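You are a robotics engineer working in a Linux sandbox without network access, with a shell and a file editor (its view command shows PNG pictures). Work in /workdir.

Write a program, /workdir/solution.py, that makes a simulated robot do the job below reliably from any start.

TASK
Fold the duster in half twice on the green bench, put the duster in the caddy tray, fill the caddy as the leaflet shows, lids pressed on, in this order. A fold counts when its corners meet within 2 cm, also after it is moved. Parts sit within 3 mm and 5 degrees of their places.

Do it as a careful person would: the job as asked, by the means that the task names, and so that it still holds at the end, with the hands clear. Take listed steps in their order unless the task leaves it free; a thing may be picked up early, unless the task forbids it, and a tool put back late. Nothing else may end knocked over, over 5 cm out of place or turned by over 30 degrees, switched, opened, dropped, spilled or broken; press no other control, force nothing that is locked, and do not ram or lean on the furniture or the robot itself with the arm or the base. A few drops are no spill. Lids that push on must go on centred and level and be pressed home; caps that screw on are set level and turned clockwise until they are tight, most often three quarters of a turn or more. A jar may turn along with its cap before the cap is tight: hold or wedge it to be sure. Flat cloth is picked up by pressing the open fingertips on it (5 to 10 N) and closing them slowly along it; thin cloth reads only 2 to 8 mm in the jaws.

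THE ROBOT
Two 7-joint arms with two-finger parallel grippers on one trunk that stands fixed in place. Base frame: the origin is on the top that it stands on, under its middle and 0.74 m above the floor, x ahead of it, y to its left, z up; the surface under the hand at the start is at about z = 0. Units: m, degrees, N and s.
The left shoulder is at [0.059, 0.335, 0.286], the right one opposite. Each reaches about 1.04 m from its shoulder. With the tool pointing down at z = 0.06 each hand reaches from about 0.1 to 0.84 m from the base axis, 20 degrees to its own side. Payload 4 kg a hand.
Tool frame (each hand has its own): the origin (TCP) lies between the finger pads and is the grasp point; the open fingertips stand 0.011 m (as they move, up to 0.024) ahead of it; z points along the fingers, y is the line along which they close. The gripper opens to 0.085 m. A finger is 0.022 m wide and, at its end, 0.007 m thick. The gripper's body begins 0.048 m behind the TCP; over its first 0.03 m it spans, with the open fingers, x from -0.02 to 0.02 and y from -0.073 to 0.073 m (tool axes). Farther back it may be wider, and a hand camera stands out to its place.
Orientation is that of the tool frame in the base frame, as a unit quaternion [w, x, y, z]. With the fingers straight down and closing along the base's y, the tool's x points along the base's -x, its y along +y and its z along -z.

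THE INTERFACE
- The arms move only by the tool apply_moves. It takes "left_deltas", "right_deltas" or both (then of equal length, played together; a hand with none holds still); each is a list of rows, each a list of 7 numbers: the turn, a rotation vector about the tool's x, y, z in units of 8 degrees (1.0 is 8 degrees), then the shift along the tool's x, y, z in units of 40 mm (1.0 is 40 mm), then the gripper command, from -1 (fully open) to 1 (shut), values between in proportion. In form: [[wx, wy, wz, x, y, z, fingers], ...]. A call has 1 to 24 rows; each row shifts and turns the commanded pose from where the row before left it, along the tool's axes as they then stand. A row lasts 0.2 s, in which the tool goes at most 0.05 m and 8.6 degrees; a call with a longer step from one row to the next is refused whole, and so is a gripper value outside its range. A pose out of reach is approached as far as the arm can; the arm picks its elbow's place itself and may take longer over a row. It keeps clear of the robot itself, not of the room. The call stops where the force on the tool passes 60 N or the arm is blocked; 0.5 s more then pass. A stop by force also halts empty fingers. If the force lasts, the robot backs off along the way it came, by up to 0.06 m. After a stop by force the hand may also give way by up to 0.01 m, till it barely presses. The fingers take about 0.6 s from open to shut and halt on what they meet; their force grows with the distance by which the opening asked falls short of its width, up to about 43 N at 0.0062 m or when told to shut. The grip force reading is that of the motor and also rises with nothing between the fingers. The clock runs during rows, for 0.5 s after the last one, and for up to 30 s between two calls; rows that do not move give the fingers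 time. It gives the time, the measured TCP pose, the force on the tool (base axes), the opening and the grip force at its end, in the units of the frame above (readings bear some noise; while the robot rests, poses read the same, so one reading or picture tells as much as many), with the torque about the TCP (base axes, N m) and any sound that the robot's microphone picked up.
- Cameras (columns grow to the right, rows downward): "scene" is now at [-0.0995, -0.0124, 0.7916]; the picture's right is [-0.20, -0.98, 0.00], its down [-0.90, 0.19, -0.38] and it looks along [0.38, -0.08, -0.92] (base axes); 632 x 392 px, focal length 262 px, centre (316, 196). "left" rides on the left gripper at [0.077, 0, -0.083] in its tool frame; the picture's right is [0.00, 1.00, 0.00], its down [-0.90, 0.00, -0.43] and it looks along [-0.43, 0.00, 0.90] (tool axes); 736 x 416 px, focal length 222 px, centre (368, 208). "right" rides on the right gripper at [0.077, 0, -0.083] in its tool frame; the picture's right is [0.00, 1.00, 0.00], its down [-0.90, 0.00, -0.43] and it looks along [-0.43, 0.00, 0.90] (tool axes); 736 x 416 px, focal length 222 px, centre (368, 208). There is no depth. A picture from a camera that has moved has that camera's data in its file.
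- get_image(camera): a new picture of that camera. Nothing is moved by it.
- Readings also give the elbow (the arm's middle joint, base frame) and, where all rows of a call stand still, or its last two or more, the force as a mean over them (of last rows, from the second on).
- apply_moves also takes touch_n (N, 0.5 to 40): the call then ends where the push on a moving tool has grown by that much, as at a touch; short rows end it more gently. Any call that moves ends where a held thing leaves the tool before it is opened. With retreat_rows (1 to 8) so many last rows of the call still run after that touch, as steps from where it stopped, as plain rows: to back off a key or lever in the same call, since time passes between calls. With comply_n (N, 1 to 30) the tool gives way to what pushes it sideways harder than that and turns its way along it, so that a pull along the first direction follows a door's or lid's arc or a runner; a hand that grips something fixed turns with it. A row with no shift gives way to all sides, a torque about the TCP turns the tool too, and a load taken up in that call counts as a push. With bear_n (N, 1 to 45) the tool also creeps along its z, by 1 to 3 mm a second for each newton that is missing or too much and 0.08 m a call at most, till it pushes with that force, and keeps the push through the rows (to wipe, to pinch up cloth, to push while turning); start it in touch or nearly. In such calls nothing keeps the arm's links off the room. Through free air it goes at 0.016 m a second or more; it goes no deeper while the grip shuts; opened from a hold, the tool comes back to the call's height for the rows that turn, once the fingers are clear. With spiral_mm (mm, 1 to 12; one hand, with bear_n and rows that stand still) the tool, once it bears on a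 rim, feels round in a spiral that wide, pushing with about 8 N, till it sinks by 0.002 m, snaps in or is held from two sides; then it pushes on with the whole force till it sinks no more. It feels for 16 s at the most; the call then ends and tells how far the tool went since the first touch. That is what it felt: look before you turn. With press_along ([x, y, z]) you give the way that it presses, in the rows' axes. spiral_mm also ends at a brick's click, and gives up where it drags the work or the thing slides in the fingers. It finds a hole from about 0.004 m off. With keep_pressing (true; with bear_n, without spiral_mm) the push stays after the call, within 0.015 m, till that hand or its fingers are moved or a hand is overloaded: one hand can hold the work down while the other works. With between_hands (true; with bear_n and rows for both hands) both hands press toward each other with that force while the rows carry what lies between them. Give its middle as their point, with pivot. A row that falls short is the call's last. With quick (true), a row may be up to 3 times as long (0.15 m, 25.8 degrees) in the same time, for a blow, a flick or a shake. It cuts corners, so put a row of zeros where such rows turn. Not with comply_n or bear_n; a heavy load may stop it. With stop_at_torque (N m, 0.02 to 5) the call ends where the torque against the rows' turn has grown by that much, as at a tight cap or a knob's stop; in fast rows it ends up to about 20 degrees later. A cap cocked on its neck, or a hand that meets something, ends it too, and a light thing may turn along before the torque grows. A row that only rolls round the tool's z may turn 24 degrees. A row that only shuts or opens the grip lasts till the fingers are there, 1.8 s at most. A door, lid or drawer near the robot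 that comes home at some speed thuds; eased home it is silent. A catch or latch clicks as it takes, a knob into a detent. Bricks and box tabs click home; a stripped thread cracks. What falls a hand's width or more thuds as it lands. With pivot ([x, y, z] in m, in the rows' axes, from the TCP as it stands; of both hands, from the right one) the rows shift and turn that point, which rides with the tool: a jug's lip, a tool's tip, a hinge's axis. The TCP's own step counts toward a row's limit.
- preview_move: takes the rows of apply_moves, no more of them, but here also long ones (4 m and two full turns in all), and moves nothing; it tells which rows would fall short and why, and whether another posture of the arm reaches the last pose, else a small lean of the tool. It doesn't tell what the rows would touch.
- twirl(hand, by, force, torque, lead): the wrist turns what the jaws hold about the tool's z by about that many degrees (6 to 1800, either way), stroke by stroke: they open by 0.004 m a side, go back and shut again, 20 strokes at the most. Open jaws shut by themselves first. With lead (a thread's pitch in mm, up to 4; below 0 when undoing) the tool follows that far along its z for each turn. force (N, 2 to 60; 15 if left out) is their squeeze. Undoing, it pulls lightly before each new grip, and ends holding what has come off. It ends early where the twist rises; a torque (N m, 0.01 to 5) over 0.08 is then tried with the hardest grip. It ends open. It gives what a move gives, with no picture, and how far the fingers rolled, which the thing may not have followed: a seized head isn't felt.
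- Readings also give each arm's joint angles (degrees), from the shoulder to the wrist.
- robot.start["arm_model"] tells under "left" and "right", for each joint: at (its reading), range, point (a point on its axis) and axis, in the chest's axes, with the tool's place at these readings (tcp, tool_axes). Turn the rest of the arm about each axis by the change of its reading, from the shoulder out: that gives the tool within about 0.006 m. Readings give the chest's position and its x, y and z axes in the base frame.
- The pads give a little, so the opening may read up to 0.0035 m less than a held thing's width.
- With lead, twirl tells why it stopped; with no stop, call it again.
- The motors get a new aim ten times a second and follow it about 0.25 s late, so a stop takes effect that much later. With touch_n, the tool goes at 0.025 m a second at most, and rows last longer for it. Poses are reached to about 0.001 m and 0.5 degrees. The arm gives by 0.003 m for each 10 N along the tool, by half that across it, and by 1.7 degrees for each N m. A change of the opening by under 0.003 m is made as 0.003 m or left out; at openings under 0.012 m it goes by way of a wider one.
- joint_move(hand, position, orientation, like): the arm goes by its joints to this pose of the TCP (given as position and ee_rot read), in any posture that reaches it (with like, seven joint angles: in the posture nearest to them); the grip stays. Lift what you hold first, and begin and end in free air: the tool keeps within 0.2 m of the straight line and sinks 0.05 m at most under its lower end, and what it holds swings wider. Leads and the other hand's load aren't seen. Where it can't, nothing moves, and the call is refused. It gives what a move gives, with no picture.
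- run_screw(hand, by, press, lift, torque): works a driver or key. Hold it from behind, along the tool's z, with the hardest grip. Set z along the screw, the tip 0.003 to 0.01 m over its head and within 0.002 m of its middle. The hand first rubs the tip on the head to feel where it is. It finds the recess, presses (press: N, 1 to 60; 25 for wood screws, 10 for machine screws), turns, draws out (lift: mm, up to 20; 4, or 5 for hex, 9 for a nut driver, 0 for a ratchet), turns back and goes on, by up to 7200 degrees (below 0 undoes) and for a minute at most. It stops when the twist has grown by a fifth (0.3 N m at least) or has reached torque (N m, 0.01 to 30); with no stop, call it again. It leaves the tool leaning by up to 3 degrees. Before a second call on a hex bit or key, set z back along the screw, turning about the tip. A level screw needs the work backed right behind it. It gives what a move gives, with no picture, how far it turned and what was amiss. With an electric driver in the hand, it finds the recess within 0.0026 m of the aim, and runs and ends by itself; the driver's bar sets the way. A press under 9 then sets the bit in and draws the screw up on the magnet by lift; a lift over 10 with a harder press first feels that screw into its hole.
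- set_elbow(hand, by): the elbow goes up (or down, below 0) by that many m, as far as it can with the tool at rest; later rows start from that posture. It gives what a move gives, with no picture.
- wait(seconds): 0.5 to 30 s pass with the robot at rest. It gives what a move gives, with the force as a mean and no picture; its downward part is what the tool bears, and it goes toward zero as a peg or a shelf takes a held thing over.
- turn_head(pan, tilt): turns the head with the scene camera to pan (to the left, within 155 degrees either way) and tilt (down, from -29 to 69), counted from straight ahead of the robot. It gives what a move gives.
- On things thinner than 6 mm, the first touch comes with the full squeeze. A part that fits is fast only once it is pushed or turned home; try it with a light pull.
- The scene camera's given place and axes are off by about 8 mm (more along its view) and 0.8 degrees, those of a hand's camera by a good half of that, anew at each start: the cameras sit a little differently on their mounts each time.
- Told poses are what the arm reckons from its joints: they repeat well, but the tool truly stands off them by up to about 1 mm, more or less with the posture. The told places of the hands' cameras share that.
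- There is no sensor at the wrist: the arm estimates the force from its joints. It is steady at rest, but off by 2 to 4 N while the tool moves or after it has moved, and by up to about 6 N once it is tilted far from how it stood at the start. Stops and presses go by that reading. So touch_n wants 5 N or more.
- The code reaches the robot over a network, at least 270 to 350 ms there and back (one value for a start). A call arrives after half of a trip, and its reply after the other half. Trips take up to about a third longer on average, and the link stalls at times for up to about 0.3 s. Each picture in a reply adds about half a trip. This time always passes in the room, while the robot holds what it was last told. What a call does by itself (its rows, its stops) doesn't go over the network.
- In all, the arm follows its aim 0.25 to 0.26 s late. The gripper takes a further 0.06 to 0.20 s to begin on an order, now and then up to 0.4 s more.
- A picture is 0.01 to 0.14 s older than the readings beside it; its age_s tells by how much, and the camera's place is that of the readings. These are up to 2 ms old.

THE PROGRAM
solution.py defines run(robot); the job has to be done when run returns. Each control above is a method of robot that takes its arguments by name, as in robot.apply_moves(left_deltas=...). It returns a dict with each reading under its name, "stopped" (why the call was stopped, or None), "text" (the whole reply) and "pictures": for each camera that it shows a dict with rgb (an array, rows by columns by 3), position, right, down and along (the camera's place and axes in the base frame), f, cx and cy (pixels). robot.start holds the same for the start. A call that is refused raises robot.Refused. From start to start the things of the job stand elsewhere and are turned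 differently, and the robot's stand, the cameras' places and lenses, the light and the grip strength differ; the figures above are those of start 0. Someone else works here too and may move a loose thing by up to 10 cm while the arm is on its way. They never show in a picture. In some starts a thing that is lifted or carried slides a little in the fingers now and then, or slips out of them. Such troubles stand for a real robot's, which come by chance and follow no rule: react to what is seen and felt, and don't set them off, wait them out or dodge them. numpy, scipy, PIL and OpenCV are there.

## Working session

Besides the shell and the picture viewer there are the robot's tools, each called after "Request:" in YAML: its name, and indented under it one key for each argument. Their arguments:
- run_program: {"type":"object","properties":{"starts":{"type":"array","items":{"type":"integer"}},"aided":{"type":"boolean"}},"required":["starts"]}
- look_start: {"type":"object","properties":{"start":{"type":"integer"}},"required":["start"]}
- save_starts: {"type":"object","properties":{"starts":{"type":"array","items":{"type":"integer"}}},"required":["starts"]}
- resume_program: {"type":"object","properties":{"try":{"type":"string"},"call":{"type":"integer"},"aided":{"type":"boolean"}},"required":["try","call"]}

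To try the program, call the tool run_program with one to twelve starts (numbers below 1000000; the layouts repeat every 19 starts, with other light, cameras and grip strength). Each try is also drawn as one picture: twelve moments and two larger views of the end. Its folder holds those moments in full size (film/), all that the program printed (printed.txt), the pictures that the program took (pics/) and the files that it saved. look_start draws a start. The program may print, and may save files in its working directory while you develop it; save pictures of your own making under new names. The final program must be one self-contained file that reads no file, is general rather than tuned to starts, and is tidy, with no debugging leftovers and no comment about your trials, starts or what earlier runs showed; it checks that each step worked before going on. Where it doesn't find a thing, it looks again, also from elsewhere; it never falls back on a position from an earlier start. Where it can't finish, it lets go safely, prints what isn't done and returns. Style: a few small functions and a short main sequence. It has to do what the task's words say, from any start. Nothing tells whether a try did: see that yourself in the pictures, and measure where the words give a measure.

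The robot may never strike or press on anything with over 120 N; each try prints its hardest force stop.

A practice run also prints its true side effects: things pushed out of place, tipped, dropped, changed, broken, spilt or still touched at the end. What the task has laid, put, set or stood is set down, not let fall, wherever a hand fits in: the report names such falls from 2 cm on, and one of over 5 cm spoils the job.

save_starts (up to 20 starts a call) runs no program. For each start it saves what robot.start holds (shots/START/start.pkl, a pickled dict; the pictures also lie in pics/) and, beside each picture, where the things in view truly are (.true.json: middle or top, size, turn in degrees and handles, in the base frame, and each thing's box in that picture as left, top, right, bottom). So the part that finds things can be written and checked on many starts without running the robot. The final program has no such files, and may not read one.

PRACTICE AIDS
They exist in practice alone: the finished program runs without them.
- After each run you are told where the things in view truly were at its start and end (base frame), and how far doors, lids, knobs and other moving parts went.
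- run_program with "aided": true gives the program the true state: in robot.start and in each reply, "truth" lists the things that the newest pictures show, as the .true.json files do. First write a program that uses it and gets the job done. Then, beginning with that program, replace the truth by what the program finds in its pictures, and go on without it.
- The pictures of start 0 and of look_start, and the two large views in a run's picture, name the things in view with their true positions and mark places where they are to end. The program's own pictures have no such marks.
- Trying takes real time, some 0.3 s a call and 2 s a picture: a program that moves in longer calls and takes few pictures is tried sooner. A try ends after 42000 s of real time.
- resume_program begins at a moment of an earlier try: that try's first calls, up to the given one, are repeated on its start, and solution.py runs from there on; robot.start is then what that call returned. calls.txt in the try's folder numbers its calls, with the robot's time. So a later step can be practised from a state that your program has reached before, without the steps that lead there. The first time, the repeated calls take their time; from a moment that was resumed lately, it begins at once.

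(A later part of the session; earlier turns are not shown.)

View /workdir/v/sc0.png

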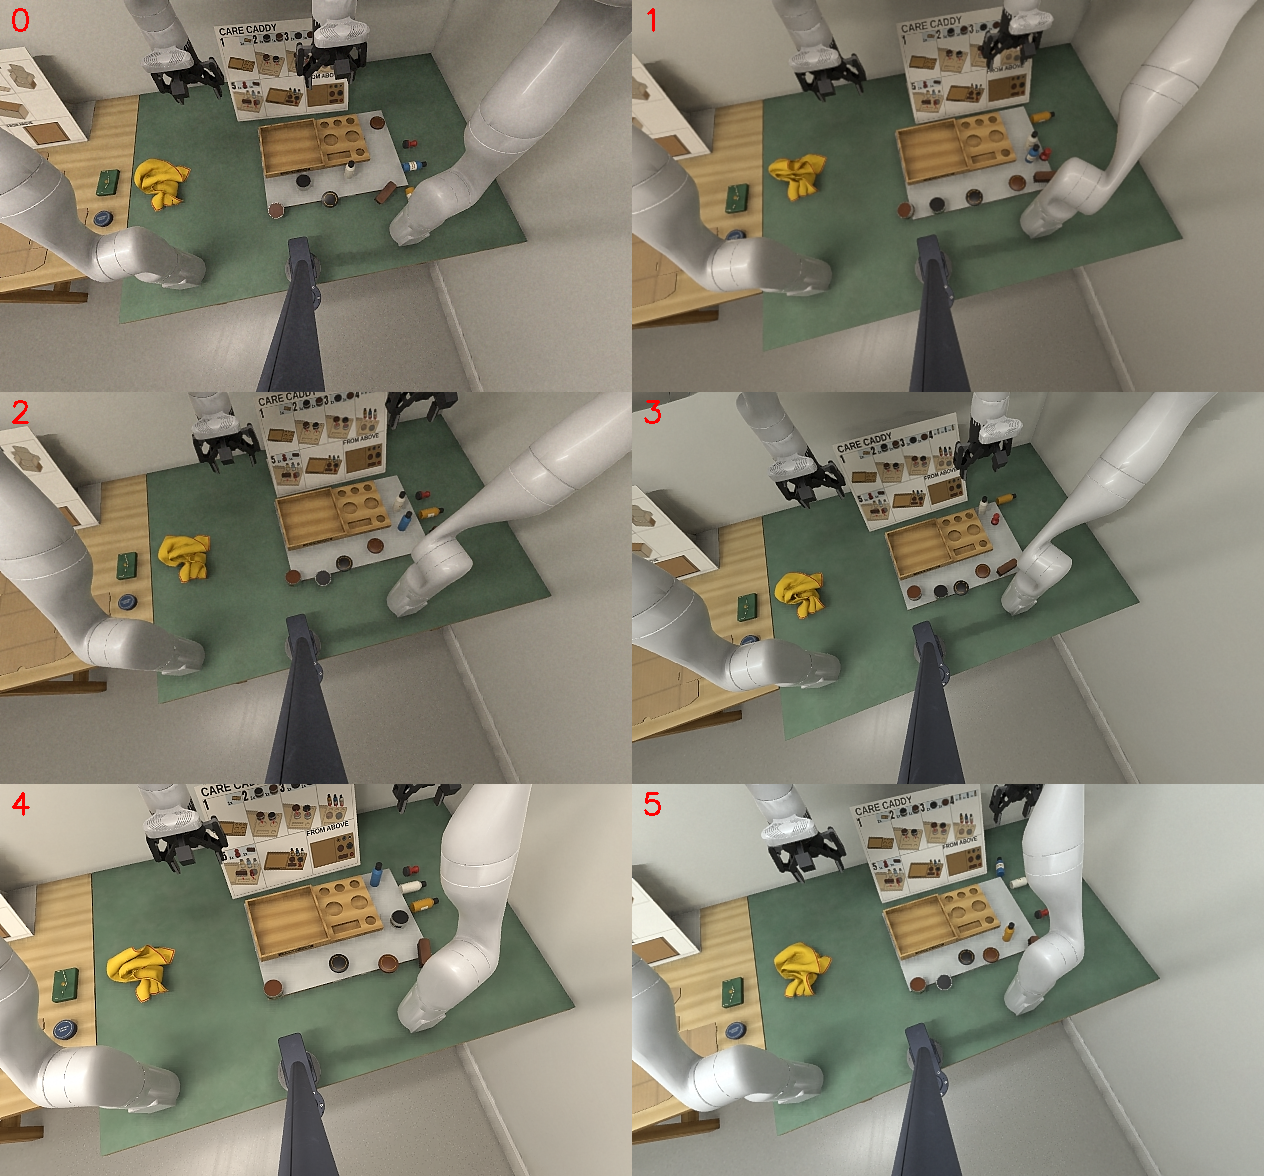

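View /workdir/v/sc6.png

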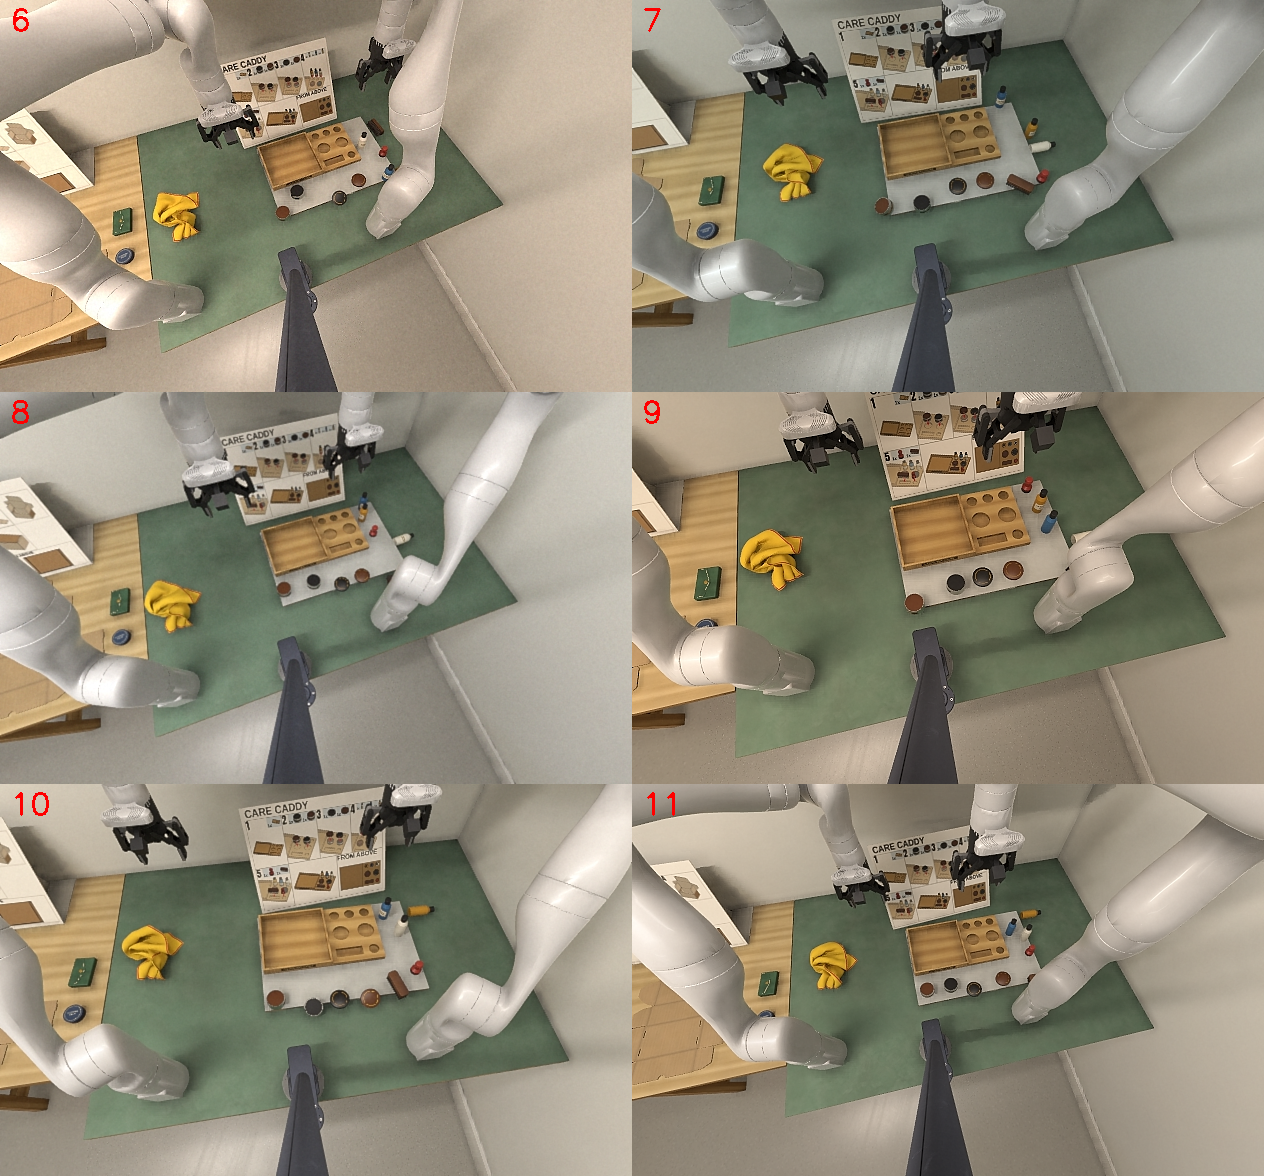

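View /workdir/v/sc12.png

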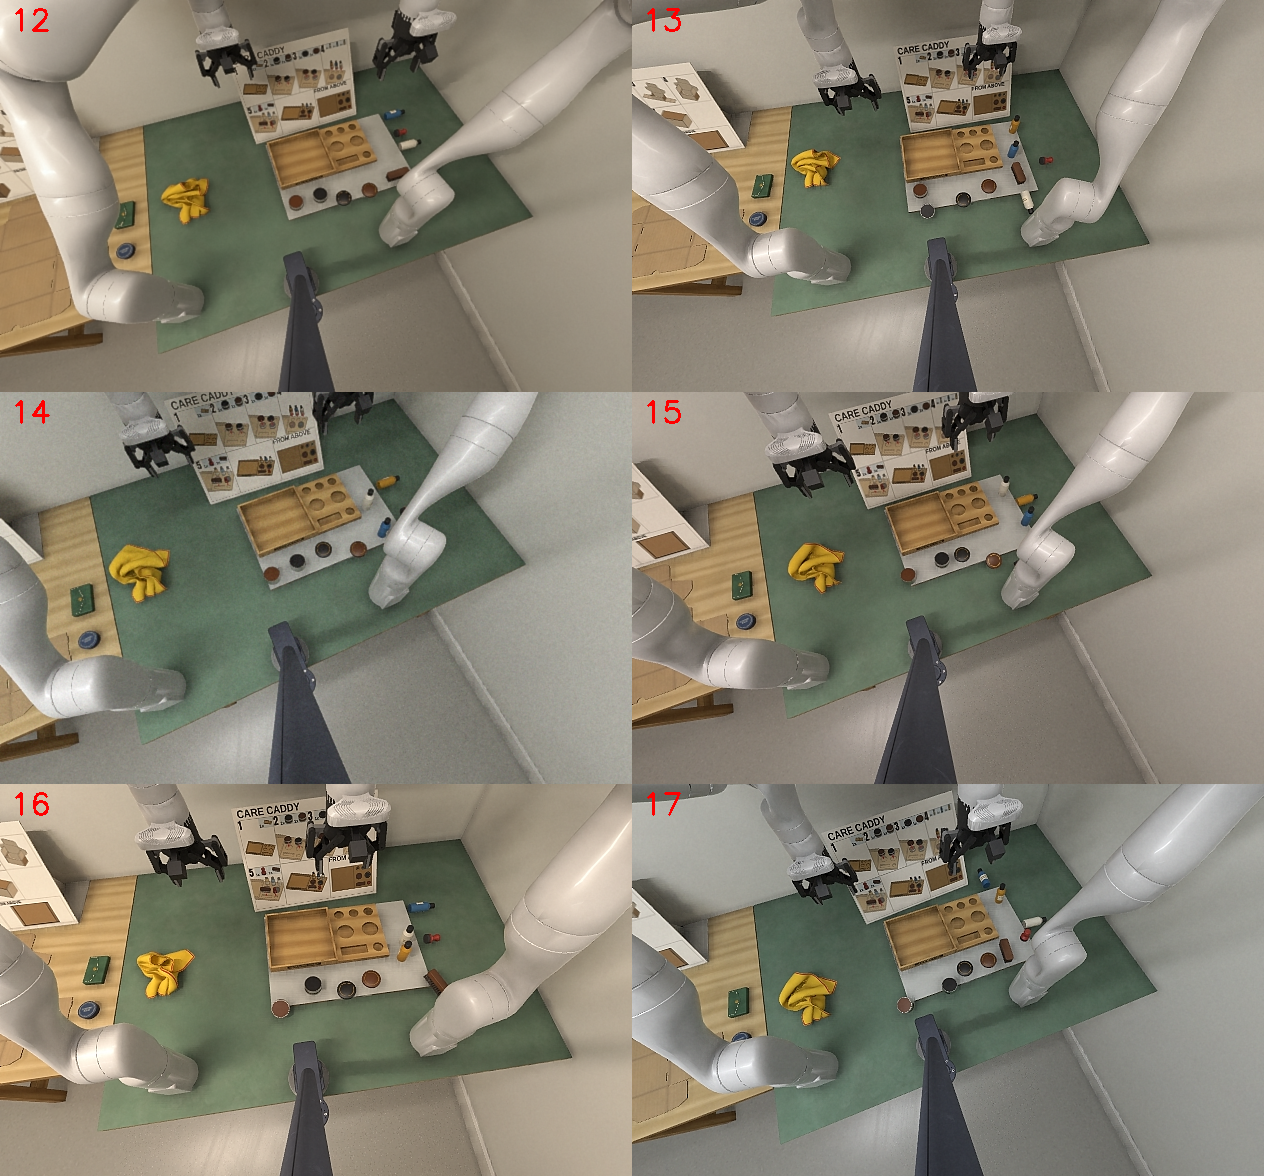

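```bash
cd /workdir && cat > truth_tab.py <<'E'
import json,pickle,numpy as np
def truth(s):
    out=[];seen=set()
    for c in ['scene','left','right']:
        for t in json.load(open(f'shots/{s}/pics/000_{c}.true.json'))['things']:
            key=(t['name'],str(t.get('centre')))
            if key in seen: continue
            seen.add(key); out.append(t)
    return out
if __name__=='__main__':
  for nm in ['care caddy','caddy leaflet','duster','small oil bottle','small cleaner bottle','small cream bottle','polish tin','polish lid','shine brush','polish knob']:
    print(nm)
    for s in range(19):
        T=truth(s)
        c=[t for t in T if t['name']=='care caddy'][0]['centre']
        L=[t for t in T if t['name']==nm]
        if nm=='duster':
            t=L[0]; print(' ',s,t['centre'],'rel',np.round(np.array(t['centre'])-c,3)[:2],t['top_z'],t['lies_open'],t['own_corners'])
        else: print(' ',s,' | '.join(f"{t['centre']} y{t['yaw']:.0f} t{t['tilt']}" for t in L))
E
python3 truth_tab.py
python3 -c "
import pickle, json, numpy as np, cv2
ims=[]
for s in range(19):
    d=pickle.load(open(f'shots/{s}/start.pkl','rb'))
    im=d['pictures']['left']['rgb'][:,:,::-1].copy()
    T=json.load(open(f'shots/{s}/pics/000_left.true.json'))['things']
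    t=[t for t in T if t['name']=='duster']
    if not t: ims.append(np.zeros((300,300,3),np.uint8)); continue
    t=t[0]
    p=d['pictures']['left']
    b=t['box']; cx=(b[0]+b[2])//2; cy=(b[1]+b[3])//2
    M=np.array([[1.8,0,150-1.8*cx],[0,1.8,150-1.8*cy]])
    o=cv2.warpAffine(im,M,(300,300),flags=cv2.INTER_CUBIC)
    for i,c in enumerate(t['own_corners']):
        v=np.array(c)-p['position']; u=np.array([v@p['right'],v@p['down']])/(v@p['along'])*p['f']+[p['cx'],p['cy']]
        u=M@[*u,1]; cv2.putText(o,str(i),(int(u[0]),int(u[1])),0,.5,(255,0,0),1); cv2.circle(o,(int(u[0]),int(u[1])),2,(255,0,0),-1)
    cv2.putText(o,str(s),(10,30),0,1,(0,0,255),2)
    ims.append(o)
ims.append(ims[0]*0)
cv2.imwrite('v/d.png',np.vstack([np.hstack(ims[i:i+5]) for i in range(0,20,5)]))
"
```

```text
care caddy
  0 [0.415, -0.107, 0.026] y-90 t0
  1 [0.365, -0.157, 0.026] y-90 t0
  2 [0.415, -0.207, 0.026] y-90 t0
  3 [0.365, -0.157, 0.026] y-90 t0
  4 [0.415, -0.157, 0.026] y-90 t0
  5 [0.415, -0.207, 0.026] y-90 t0
  6 [0.415, -0.207, 0.026] y-90 t0
  7 [0.415, -0.107, 0.026] y-90 t0
  8 [0.415, -0.207, 0.026] y-90 t0
  9 [0.365, -0.157, 0.026] y-90 t0
  10 [0.415, -0.107, 0.026] y-90 t0
  11 [0.365, -0.157, 0.026] y-90 t0
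  12 [0.415, -0.207, 0.026] y-90 t0
  13 [0.415, -0.107, 0.026] y-90 t0
  14 [0.415, -0.207, 0.026] y-90 t0
  15 [0.415, -0.207, 0.026] y-90 t0
  16 [0.415, -0.107, 0.026] y-90 t0
  17 [0.365, -0.157, 0.026] y-90 t0
  18 [0.415, -0.157, 0.026] y-90 t0
caddy leaflet
  0 [0.664, -0.065, 0.133] y-93 t0
  1 [0.593, -0.259, 0.133] y-90 t0
  2 [0.648, -0.245, 0.133] y-89 t0
  3 [0.616, -0.127, 0.133] y-89 t0
  4 [0.661, -0.147, 0.133] y-88 t0
  5 [0.666, -0.244, 0.133] y-91 t0
  6 [0.652, -0.183, 0.133] y-89 t0
  7 [0.648, -0.082, 0.133] y-92 t0
  8 [0.675, -0.188, 0.133] y-90 t0
  9 [0.613, -0.191, 0.133] y-88 t0
  10 [0.66, -0.137, 0.133] y-85 t0
  11 [0.609, -0.125, 0.133] y-85 t0
  12 [0.649, -0.196, 0.133] y-88 t0
  13 [0.65, -0.174, 0.133] y-89 t0
  14 [0.671, -0.16, 0.133] y-92 t0
  15 [0.654, -0.172, 0.133] y-89 t0
  16 [0.663, -0.095, 0.133] y-87 t0
  17 [0.612, -0.114, 0.133] y-85 t0
  18 [0.671, -0.203, 0.133] y-87 t0
duster
  0 [0.365, 0.42, 0.017] rel [-0.05   0.527] 0.056 0.25 [[0.29, 0.347, 0.012], [0.268, 0.432, 0.014], [0.429, 0.43, 0.001], [0.409, 0.327, 0.001]]
  1 [0.391, 0.361, 0.022] rel [0.026 0.518] 0.074 0.2 [[0.322, 0.299, 0.005], [0.308, 0.387, 0.001], [0.439, 0.337, 0.025], [0.438, 0.268, 0.001]]
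  2 [0.385, 0.302, 0.017] rel [-0.03   0.509] 0.054 0.25 [[0.294, 0.245, 0.001], [0.292, 0.323, 0.018], [0.478, 0.327, 0.001], [0.452, 0.223, 0.001]]
  3 [0.337, 0.361, 0.019] rel [-0.028  0.518] 0.062 0.23 [[0.265, 0.293, 0.001], [0.25, 0.381, 0.011], [0.421, 0.375, 0.001], [0.403, 0.288, 0.001]]
  4 [0.388, 0.344, 0.018] rel [-0.027  0.501] 0.067 0.21 [[0.303, 0.277, 0.014], [0.295, 0.354, 0.008], [0.446, 0.356, 0.001], [0.433, 0.251, 0.001]]
  5 [0.403, 0.285, 0.016] rel [-0.012  0.492] 0.05 0.25 [[0.307, 0.26, 0.001], [0.335, 0.347, 0.01], [0.473, 0.258, 0.001], [0.415, 0.185, 0.001]]
  6 [0.351, 0.312, 0.018] rel [-0.064  0.519] 0.066 0.25 [[0.27, 0.253, 0.003], [0.262, 0.338, 0.017], [0.457, 0.339, 0.001], [0.426, 0.237, 0.001]]
  7 [0.412, 0.358, 0.016] rel [-0.003  0.465] 0.048 0.25 [[0.336, 0.304, 0.001], [0.322, 0.392, 0.011], [0.485, 0.348, 0.001], [0.445, 0.264, 0.001]]
  8 [0.329, 0.331, 0.017] rel [-0.086  0.538] 0.051 0.25 [[0.239, 0.271, 0.006], [0.24, 0.351, 0.009], [0.41, 0.35, 0.001], [0.349, 0.234, 0.001]]
  9 [0.386, 0.369, 0.02] rel [0.021 0.526] 0.057 0.22 [[0.314, 0.285, 0.023], [0.292, 0.362, 0.003], [0.452, 0.376, 0.001], [0.446, 0.29, 0.001]]
  10 [0.441, 0.405, 0.019] rel [0.026 0.512] 0.069 0.22 [[0.345, 0.358, 0.005], [0.352, 0.431, 0.021], [0.513, 0.407, 0.001], [0.47, 0.313, 0.001]]
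  11 [0.379, 0.326, 0.018] rel [0.014 0.483] 0.061 0.25 [[0.305, 0.291, 0.001], [0.297, 0.373, 0.004], [0.428, 0.318, 0.001], [0.387, 0.228, 0.001]]
  12 [0.398, 0.289, 0.018] rel [-0.017  0.496] 0.071 0.21 [[0.33, 0.22, 0.01], [0.308, 0.315, 0.005], [0.453, 0.268, 0.025], [0.455, 0.212, 0.001]]
  13 [0.453, 0.41, 0.02] rel [0.038 0.517] 0.066 0.21 [[0.364, 0.356, 0.011], [0.371, 0.443, 0.003], [0.518, 0.391, 0.001], [0.481, 0.317, 0.001]]
  14 [0.422, 0.319, 0.019] rel [0.007 0.526] 0.061 0.25 [[0.34, 0.262, 0.001], [0.331, 0.354, 0.009], [0.495, 0.312, 0.001], [0.468, 0.227, 0.001]]
  15 [0.378, 0.254, 0.018] rel [-0.037  0.461] 0.06 0.23 [[0.296, 0.187, 0.016], [0.28, 0.258, 0.017], [0.452, 0.273, 0.001], [0.41, 0.158, 0.001]]
  16 [0.372, 0.397, 0.021] rel [-0.043  0.504] 0.079 0.2 [[0.32, 0.367, 0.001], [0.292, 0.436, 0.003], [0.402, 0.368, 0.029], [0.413, 0.305, 0.001]]
  17 [0.287, 0.331, 0.019] rel [-0.078  0.488] 0.062 0.22 [[0.209, 0.269, 0.007], [0.201, 0.356, 0.014], [0.368, 0.34, 0.001], [0.315, 0.235, 0.001]]
  18 [0.341, 0.354, 0.02] rel [-0.074  0.511] 0.06 0.2 [[0.29, 0.325, 0.001], [0.259, 0.388, 0.008], [0.353, 0.327, 0.05], [0.395, 0.26, 0.001]]
small oil bottle
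  0 [0.147, -0.386, 0.015] y-90 t90
  1 [0.414, -0.489, 0.015] y2 t90
  2 [0.335, -0.545, 0.015] y-1 t90
  3 [0.47, -0.489, 0.015] y2 t90
  4 [0.364, -0.49, 0.015] y2 t90
  5 [0.269, -0.388, 0.053] y101 t0
  6 
  7 [0.386, -0.407, 0.041] y-50 t0
  8 [0.452, -0.418, 0.053] y-179 t0
  9 [0.375, -0.395, 0.053] y-90 t0
  10 [0.475, -0.448, 0.015] y-1 t90
  11 [0.445, -0.493, 0.015] y-1 t90
  12 [0.221, -0.546, 0.015] y180 t90
  13 [0.475, -0.372, 0.053] y134 t0
  14 [0.413, -0.546, 0.015] y0 t90
  15 [0.379, -0.531, 0.015] y0 t90
  16 [0.309, -0.325, 0.053] y101 t0
  17 [0.415, -0.406, 0.053] y-74 t0
  18 [0.391, -0.481, 0.015] y0 t90
small cleaner bottle
  0 [0.269, -0.431, 0.015] y180 t90
  1 [0.264, -0.383, 0.053] y-104 t0
  2 [0.305, -0.423, 0.053] y77 t0
  3 [0.212, -0.481, 0.015] y0 t90
  4 [0.482, -0.374, 0.053] y83 t0
  5 [0.571, -0.509, 0.015] y-112 t90
  6 [0.213, -0.439, 0.053] y-131 t0
  7 [0.522, -0.345, 0.053] y-94 t0
  8 [0.504, -0.44, 0.053] y-78 t0
  9 [0.304, -0.398, 0.053] y67 t0
  10 [0.471, -0.32, 0.053] y-169 t0
  11 [0.375, -0.374, 0.053] y85 t0
  12 [0.499, -0.549, 0.015] y-180 t90
  13 [0.365, -0.335, 0.053] y68 t0
  14 [0.236, -0.42, 0.053] y-17 t0
  15 [0.29, -0.478, 0.053] y20 t0
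  16 [0.486, -0.442, 0.015] y-179 t90
  17 [0.536, -0.395, 0.015] y-93 t90
  18 [0.509, -0.429, 0.053] y-2 t0
small cream bottle
  0 [0.278, -0.203, 0.053] y119 t0
  1 [0.31, -0.395, 0.053] y-90 t0
  2 [0.383, -0.432, 0.053] y-52 t0
  3 [0.443, -0.368, 0.053] y72 t0
  4 [0.434, -0.481, 0.015] y-1 t90
  5 [0.47, -0.549, 0.015] y-179 t90
  6 [0.378, -0.417, 0.053] y-77 t0
  7 [0.328, -0.431, 0.015] y0 t90
  8 [0.315, -0.532, 0.015] y-176 t90
  9 [0.253, -0.502, 0.015] y0 t90
  10 [0.401, -0.351, 0.053] y106 t0
  11 [0.338, -0.421, 0.053] y-10 t0
  12 [0.346, -0.538, 0.015] y178 t90
  13 [0.164, -0.337, 0.015] y89 t90
  14 [0.351, -0.425, 0.053] y-45 t0
  15 [0.436, -0.457, 0.053] y-20 t0
  16 [0.36, -0.345, 0.053] y-90 t0
  17 [0.281, -0.487, 0.015] y-6 t90
  18 [0.413, -0.37, 0.053] y23 t0
polish tin
  0 [0.195, 0.052, 0.022] y-177 t24 | [0.272, -0.048, 0.026] y83 t0
  1 [0.184, 0.043, 0.021] y-31 t22 | [0.175, -0.051, 0.026] y-46 t0
  2 [0.213, -0.021, 0.026] y-177 t0 | [0.192, -0.111, 0.021] y115 t21
  3 [0.2, -0.01, 0.026] y-90 t0 | [0.171, -0.096, 0.026] y12 t0
  4 [0.222, 0.009, 0.026] y-70 t0 | [0.329, -0.39, 0.026] y-174 t0
  5 [0.208, -0.05, 0.026] y-23 t0 | [0.192, -0.128, 0.021] y-96 t21
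  6 [0.216, -0.031, 0.026] y-171 t0 | [0.275, -0.105, 0.026] y-167 t0
  7 [0.231, 0.093, 0.021] y-31 t22 | [0.213, -0.015, 0.026] y-40 t0
  8 [0.256, -0.041, 0.026] y-117 t0 | [0.25, -0.145, 0.026] y-90 t0
  9 [0.163, 0.011, 0.026] y-155 t0 | [0.192, -0.105, 0.026] y150 t0
  10 [0.228, 0.046, 0.026] y33 t0 | [0.195, -0.053, 0.022] y-79 t24
  11 [0.2, -0.01, 0.026] y-90 t0 | [0.2, -0.095, 0.026] y-90 t0
  12 [0.25, -0.06, 0.026] y-90 t0 | [0.25, -0.145, 0.026] y-90 t0
  13 [0.271, 0.028, 0.026] y-87 t0 | [0.195, 0.014, 0.022] y-17 t24
  14 [0.24, -0.041, 0.026] y76 t0 | [0.248, -0.127, 0.026] y31 t0
  15 [0.234, -0.023, 0.026] y66 t0 | [0.25, -0.145, 0.026] y-90 t0
  16 [0.196, 0.053, 0.023] y125 t27 | [0.25, -0.045, 0.026] y-90 t0
  17 [0.149, 0.041, 0.022] y-87 t22 | [0.157, -0.11, 0.026] y176 t0
  18 [0.219, -0.016, 0.026] y172 t0 | [0.211, -0.095, 0.026] y57 t0
polish lid
  0 [0.466, -0.357, 0.017] y21 t0 | [0.201, -0.122, 0.016] y-10 t24
  1 [0.192, -0.315, 0.017] y-172 t0 | [0.178, -0.169, 0.017] y-65 t0
  2 [0.26, -0.311, 0.017] y-22 t0 | [0.225, -0.192, 0.017] y-95 t0
  3 [0.2, -0.267, 0.017] y90 t0 | [0.166, -0.17, 0.017] y173 t0
  4 [0.21, -0.311, 0.017] y163 t0 | [0.25, -0.181, 0.017] y90 t0
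  5 [0.228, -0.31, 0.017] y36 t0 | [0.25, -0.231, 0.017] y90 t0
  6 [0.24, -0.338, 0.017] y67 t0 | [0.2, -0.24, 0.015] y103 t23
  7 [0.25, -0.217, 0.017] y90 t0 | [0.25, -0.131, 0.017] y90 t0
  8 [0.221, -0.317, 0.017] y-162 t0 | [0.214, -0.237, 0.017] y175 t0
  9 [0.2, -0.267, 0.017] y90 t0 | [0.2, -0.181, 0.017] y90 t0
  10 [0.199, -0.215, 0.015] y-52 t22 | [0.208, -0.129, 0.017] y-83 t0
  11 [0.188, -0.288, 0.017] y-101 t0 | [0.171, -0.174, 0.017] y169 t0
  12 [0.218, -0.314, 0.017] y170 t0 | [0.219, -0.219, 0.017] y100 t0
  13 [0.25, -0.217, 0.017] y90 t0 | [0.215, -0.116, 0.017] y-87 t0
  14 [0.217, -0.323, 0.017] y165 t0 | [0.261, -0.221, 0.017] y140 t0
  15 [0.192, -0.311, 0.013] y-6 t18 | [0.25, -0.218, 0.017] y-4 t0
  16 [0.25, -0.217, 0.017] y90 t0 | [0.226, -0.139, 0.017] y-116 t0
  17 [0.2, -0.267, 0.017] y90 t0 | [0.2, -0.181, 0.017] y90 t0
  18 [0.25, -0.267, 0.017] y90 t0 | [0.207, -0.188, 0.017] y166 t0
shine brush
  0 [0.187, -0.301, 0.023] y127 t15
  1 [0.185, -0.407, 0.028] y-102 t0
  2 [0.234, -0.507, 0.023] y149 t16
  3 [0.178, -0.351, 0.028] y-77 t0
  4 [0.206, -0.412, 0.028] y162 t0
  5 [0.194, -0.45, 0.025] y162 t15
  6 [0.443, -0.52, 0.014] y6 t87
  7 [0.209, -0.311, 0.028] y47 t0
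  8 [0.165, -0.433, 0.014] y77 t87
  9 [0.139, -0.432, 0.024] y-153 t13
  10 [0.222, -0.296, 0.028] y14 t0
  11 [0.157, -0.412, 0.028] y84 t0
  12 [0.237, -0.427, 0.028] y-90 t0
  13 [0.276, -0.332, 0.028] y4 t0
  14 
  15 [0.19, -0.52, 0.014] y147 t87
  16 [0.206, -0.399, 0.025] y26 t23
  17 [0.206, -0.333, 0.028] y171 t0
  18 [0.2, -0.347, 0.027] y-177 t18
polish knob
  0 [0.357, -0.447, 0.014] y-37 t97
  1 [0.26, -0.432, 0.035] y76 t0
  2 [0.413, -0.547, 0.014] y-157 t97
  3 [0.381, -0.396, 0.035] y-117 t0
  4 [0.495, -0.502, 0.014] y0 t97
  5 [0.315, -0.553, 0.014] y-170 t97
  6 [0.312, -0.48, 0.035] y154 t0
  7 [0.218, -0.386, 0.035] y-31 t0
  8 [0.373, -0.43, 0.035] y89 t0
  9 [0.451, -0.387, 0.035] y124 t0
  10 [0.265, -0.365, 0.035] y45 t0
  11 [0.271, -0.419, 0.035] y89 t0
  12 [0.409, -0.53, 0.014] y6 t97
  13 [0.318, -0.459, 0.014] y170 t97
  14 [0.283, -0.546, 0.014] y8 t97
  15 [0.138, -0.385, 0.014] y-101 t97
  16 [0.363, -0.438, 0.014] y-10 t97
  17 [0.235, -0.421, 0.035] y-57 t0
  18 [0.297, -0.395, 0.035] y-90 t0
```

View /workdir/v/d.png

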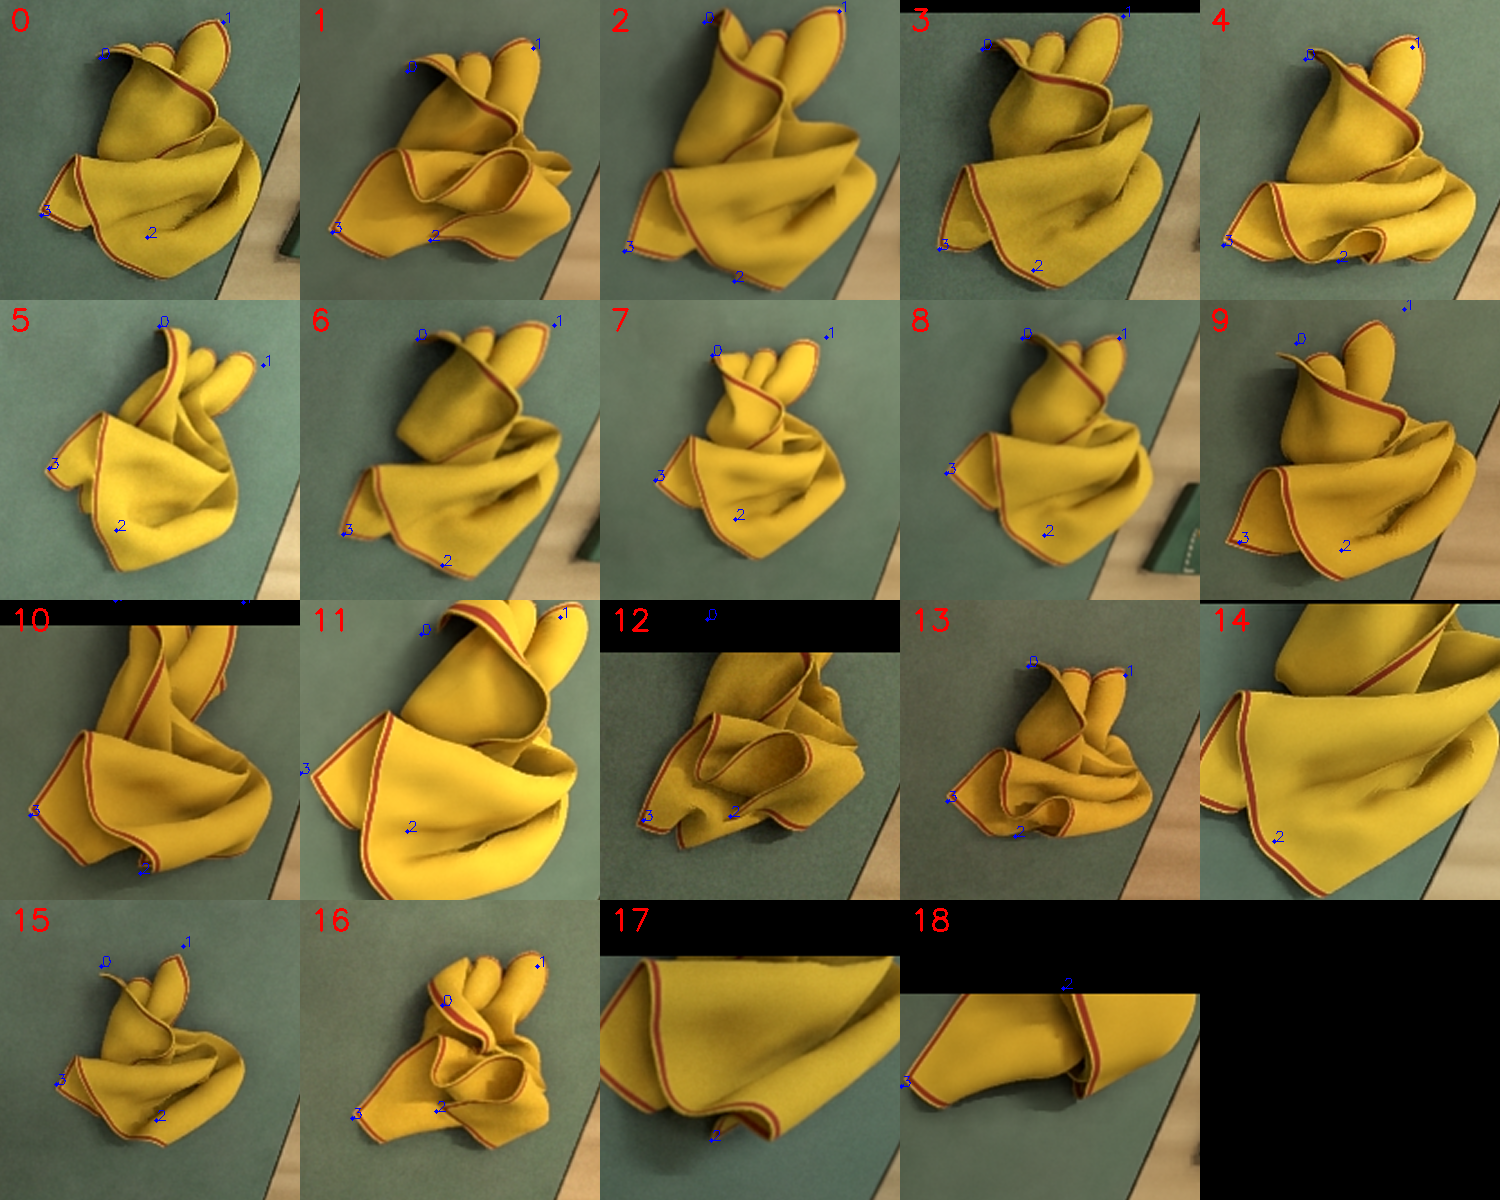

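```bash
mkdir -p /workdir/dev && cd /workdir && cat > dev/base0.py <<'E'
import numpy as np, cv2, pickle, time
from scipy.spatial.transform import Rotation as Rot

def unit(v):
    v=np.asarray(v,float); return v/np.linalg.norm(v)
def rot(axis,deg): return Rot.from_rotvec(unit(axis)*np.radians(deg)).as_matrix()
DOWN=np.diag([-1.,1,-1])
def down(yaw=0,pitch=0): return rot([0,0,1],yaw)@rot([0,1,0],-pitch)@DOWN

class Bot:
    def __init__(s,robot):
        s.r=robot; s.last=robot.start; s.grip={'left':-1,'right':-1}; s.n=0
    def pose(s,h):
        q=s.last[h+'_ee_rot']; return np.array(s.last[h+'_position'],float),Rot.from_quat([q[1],q[2],q[3],q[0]]).as_matrix()
    def rows(s,h,p,R,step=.045,turn=8.,n=None,start=None):
        p0,R0=start or s.pose(h)
        if R is None: R=R0
        p=np.array(p,float)
        w=Rot.from_matrix(R0.T@R).as_rotvec()
        n=n or max(1,int(np.ceil(max(np.linalg.norm(p-p0)/step,np.degrees(np.linalg.norm(w))/turn))))
        out=[]
        for i in range(n):
            Ri=R0@Rot.from_rotvec(w*i/n).as_matrix()
            out.append([*(np.degrees(w)/n/8),*(Ri.T@(p-p0)/n/.04),s.grip[h]])
        return [[float(x) for x in r] for r in out]
    def play(s,rows,**kw):
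        n=len(next(iter(rows.values())))
        for i in range(0,n,24):
            s.last=s.r.apply_moves(**{h+'_deltas':r[i:i+24] for h,r in rows.items()},**kw)
            if s.last['stopped']: print('STOP',s.last['stopped']); break
        return s.last
    def go(s,h,p,R=None,step=.045,turn=8.,**kw):
        return s.play({h:s.rows(h,p,R,step,turn)},**kw)
    def go2(s,pl,Rl,pr,Rr,step=.045,turn=8.,**kw):
        n=max(len(s.rows('left',pl,Rl,step,turn)),len(s.rows('right',pr,Rr,step,turn)))
        return s.play({'left':s.rows('left',pl,Rl,n=n),'right':s.rows('right',pr,Rr,n=n)},**kw)
    def jaws(s,h,w,n=1,**kw):
        s.grip[h]=float(np.clip(1-2*w/.085,-1,1))
        return s.play({h:[[0,0,0,0,0,0,s.grip[h]]]*n},**kw)
    def look(s,c,name=None):
        r=s.r.get_image(camera=c); p=r['pictures'][c]
        if 'truth' in r: p['truth']=r['truth']
        if name: pickle.dump(p,open(name+'.pkl','wb'))
        return p
    def info(s,h,tag=''):
        L=s.last; print(tag,h,'t',L['time_s'],'p',L[h+'_position'],'F',L[h+'_wrist_force'],'w',L[h+'_grip_width'],'g',L[h+'_gripper_force'],'J',L[h+'_joint angles'])
E
cat dev/base0.py > solution.py; cat >> solution.py <<'E'
def run(robot):
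    b=Bot(robot)
    t=time.time()
    r=b.go('right',[.42,-.065,.25],down(0,50)); print(r['text']); print(r.keys(), r['pictures'].keys(), time.time()-t)
    r=robot.get_image(camera='right'); print(r['text'], r.keys(), time.time()-t)
    b.go('right',[.56,-.165,.2],down(0,60)); b.look('right')
    b.go('right',[.56,-.02,.2],down(0,60)); b.look('right')
    b.go('right',[.56,.06,.2],down(0,60)); b.look('right')
    b.go('right',[.56,-.19,.13],down(0,50)); b.look('right')
    b.go('right',[.56,-.065,.13],down(0,50)); b.look('right')
    b.go('right',[.56,.06,.13],down(0,50)); b.look('right')
    b.go('right',[.42,-.19,.2],down(0,0)); b.look('right')
    b.go('right',[.42,-.19,.11],down(0,-25)); b.look('right')
    b.go('right',[.30,-.40,.2],down(0,-25)); b.look('right')
    b.go('right',[.30,-.42,.08],down(0,0)); b.look('right')
    b.go('right',[.30,-.3,.2],down(0,0))
    b.go('right',[.26,-.05,.08],down(0,0)); b.look('right')
    b.go('right',[.26,-.05,.3],down(0,0))
    b.go('left',[.4,.35,.3],down(0,-25)); b.look('left')
    b.info('left')
E
```

```text
(no output)
```

Request:
run_program:
  starts: [0]
  aided: true

```text
start 0: the program ran to its end; ended at 38 s after 28 calls; force stops 0; side effects: none; picture: runs/002_start0/film.png
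truly, at the start (base frame, m): duster middle [0.365, 0.42, 0.017], its own corners [[0.29, 0.347, 0.012], [0.268, 0.432, 0.014], [0.429, 0.43, 0.001], [0.409, 0.327, 0.001]], 25% lying open; green bench top [0.375, -0.085, 0.0], turned 90.0 degrees; caddy tray top [0.415, -0.028, 0.018], turned 90.0 degrees; small oil bottle middle [0.147, -0.386, 0.015], turned -90.0 degrees; small cleaner bottle middle [0.269, -0.431, 0.015], turned 180.0 degrees; small cream bottle middle [0.278, -0.203, 0.053], turned 119.0 degrees; polish tin middle [0.195, 0.052, 0.022], turned -177.0 degrees; polish tin middle [0.272, -0.048, 0.026], turned 83.0 degrees; shine brush middle [0.187, -0.301, 0.023], turned 127.0 degrees; polish knob middle [0.357, -0.447, 0.014], turned -37.0 degrees; polish lid middle [0.466, -0.357, 0.017], turned 21.0 degrees; polish lid middle [0.201, -0.122, 0.016], turned -10.0 degrees; care caddy middle [0.415, -0.107, 0.026], turned -90.0 degrees; caddy board middle [0.365, -0.155, 0.006], turned -90.0 degrees; caddy leaflet middle [0.664, -0.065, 0.133], turned -93.0 degrees
truly, at the end (base frame, m): duster middle [0.365, 0.42, 0.017], its own corners [[0.29, 0.347, 0.012], [0.268, 0.432, 0.014], [0.429, 0.43, 0.001], [0.409, 0.327, 0.001]], 25% lying open; green bench top [0.375, -0.085, 0.0], turned 90.0 degrees; caddy tray top [0.415, -0.028, 0.018], turned 90.0 degrees; small oil bottle middle [0.147, -0.386, 0.015], turned -90.0 degrees; small cleaner bottle middle [0.269, -0.431, 0.015], turned 180.0 degrees; small cream bottle middle [0.278, -0.203, 0.053], turned 119.0 degrees; polish tin middle [0.195, 0.052, 0.022], turned -177.0 degrees; polish tin middle [0.272, -0.048, 0.026], turned 83.0 degrees; shine brush middle [0.187, -0.301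, 0.023], turned 127.0 degrees; polish knob middle [0.357, -0.447, 0.014], turned -37.0 degrees; polish lid middle [0.466, -0.357, 0.017], turned 21.0 degrees; polish lid middle [0.201, -0.122, 0.016], turned -10.0 degrees; caddy board middle [0.365, -0.155, 0.006], turned -90.0 degrees; care caddy middle [0.415, -0.107, 0.026], turned -90.0 degrees; leather coin purse middle [0.405, 0.596, 0.008], turned -4.0 degrees; balm tin middle [0.275, 0.596, 0.008], turned -85.0 degrees
time_s: 2.6
left_position: [0.4247, 0.1769, 0.2966]
left_ee_rot: [0.001, -0.001, 1.0, 0.0]
left_wrist_force: [0.0, 0.1, 0.2]
left_ft_torque: [0.0, -0.01, 0.06]
left_grip_width: 0.0851
left_gripper_force: 0.1
left_joint angles: [-7.2, 16.9, -39.4, 92.7, 11.1, 74.3, 146.0]
left_elbow: [0.177, 0.3519, 0.6901]
right_position: [0.4197, -0.0647, 0.2494]
right_ee_rot: [0.422, -0.003, 0.907, -0.001]
right_wrist_force: [-1.2, -1.3, 0.6]
right_ft_torque: [0.17, -0.15, 0.31]
right_grip_width: 0.0851
right_gripper_force: 0.1
right_joint angles: [55.0, 13.9, -11.7, 127.9, 79.2, 48.1, 52.3]
right_elbow: [0.1221, -0.2511, 0.695]
right joints allow a turn about the tool's z of: [220.0, -120.0]
chest position: [-0.0002, 0.0001, 0.2858]
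chest axes: [[1.0, 0.0, 0.0], [0.0, 1.0, 0.0], [0.0, 0.0, 1.0]]
head pan, tilt: [-11.6, 67.4]
dict_keys(['stopped', 'text', 'time_s', 'left_position', 'left_ee_rot', 'left_wrist_force', 'left_ft_torque', 'left_grip_width', 'left_gripper_force', 'left_joint angles', 'left_elbow', 'right_position', 'right_ee_rot', 'right_wrist_force', 'right_ft_torque', 'right_grip_width', 'right_gripper_force', 'right_joint angles', 'right_elbow', "right joints allow a turn about the tool's z of", 'chest position', 'chest axes', 'head pan, tilt', 'truth', 'pictures']) dict_keys([]) 1.620276927947998
taken dict_keys(['stopped', 'text', 'taken', 'truth', 'pictures']) 2.2595713138580322
 left t 37.1 p [0.4003, 0.3507, 0.3008] F [1.9, -1.6, -0.2] w 0.0851 g 0.1 J [-24.3, 27.8, -34.2, 81.8, 10.9, 99.7, 169.6]
```

```bash
cd /workdir && ls -R runs/002_start0 | head -70; cat runs/002_start0/calls.txt | cut -c1-200 | head -10; python3 -c "
import cv2,glob,numpy as np
f=sorted(glob.glob('runs/002_start0/pics/*.png')); print(f)
"
```

```text
runs/002_start0:
calls.txt
film
film.png
pics
printed.txt
solution.py

runs/002_start0/film:
00_0s.png
01_5s.png
02_5s.png
03_13s.png
04_18s.png
05_18s.png
06_23s.png
07_23s.png
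08_29s.png
09_35s.png
10_35s.png
11_38s.png

runs/002_start0/pics:
000_left.json
000_left.png
000_right.json
000_right.png
000_scene.json
000_scene.png
002_right.json
002_right.png
004_right.json
004_right.png
007_right.json
007_right.png
009_right.json
009_right.png
012_right.json
012_right.png
014_right.json
014_right.png
016_right.json
016_right.png
019_right.json
019_right.png
022_right.json
022_right.png
024_right.json
024_right.png
026_right.json
026_right.png
030_right.json
030_right.png
034_left.json
034_left.png
1 2.6 s apply_moves
2 3.0 s get_image
3 5.0 s apply_moves
4 5.3 s get_image
5 7.9 s apply_moves
6 8.2 s get_image
7 9.6 s apply_moves
8 10.0 s get_image
9 12.9 s apply_moves
10 13.2 s get_image
['runs/002_start0/pics/000_left.png', 'runs/002_start0/pics/000_right.png', 'runs/002_start0/pics/000_scene.png', 'runs/002_start0/pics/002_right.png', 'runs/002_start0/pics/004_right.png', 'runs/002_start0/pics/007_right.png', 'runs/002_start0/pics/009_right.png', 'runs/002_start0/pics/012_right.png', 'runs/002_start0/pics/014_right.png', 'runs/002_start0/pics/016_right.png', 'runs/002_start0/pics/019_right.png', 'runs/002_start0/pics/022_right.png', 'runs/002_start0/pics/024_right.png', 'runs/002_start0/pics/026_right.png', 'runs/002_start0/pics/030_right.png', 'runs/002_start0/pics/034_left.png']
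```

```bash
cd /workdir && cat > dev/mont.py <<'E'
import cv2,glob,sys,numpy as np
def mont(files,out,cols=2,scale=1.,rot=False):
    ims=[]
    for f in files:
        im=cv2.imread(f) if isinstance(f,str) else f
        if rot: im=im[::-1,::-1].copy()
        if scale!=1: im=cv2.resize(im,None,fx=scale,fy=scale,interpolation=cv2.INTER_CUBIC if scale>1 else cv2.INTER_AREA)
        if isinstance(f,str): cv2.putText(im,f.split('/')[-1][:-4],(5,18),0,.55,(0,0,255),2)
        ims.append(im)
    H=max(i.shape[0] for i in ims);W=max(i.shape[1] for i in ims)
    ims=[cv2.copyMakeBorder(i,0,H-i.shape[0],0,W-i.shape[1],0) for i in ims]
    while len(ims)%cols: ims.append(ims[0]*0)
    cv2.imwrite(out,np.vstack([np.hstack(ims[i:i+cols]) for i in range(0,len(ims),cols)]))
if __name__=='__main__':
    mont(sys.argv[5:],sys.argv[1],int(sys.argv[2]),float(sys.argv[3]),int(sys.argv[4]))
E
P=runs/002_start0/pics; python3 dev/mont.py v/a.png 2 1.2 1 $P/002_right.png $P/004_right.png $P/007_right.png $P/012_right.png $P/014_right.png $P/016_right.png;  python3 dev/mont.py v/b.png 2 1.2 1 $P/019_right.png $P/022_right.png $P/024_right.png $P/026_right.png $P/030_right.png $P/034_left.png
```

```text
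(no output)
```

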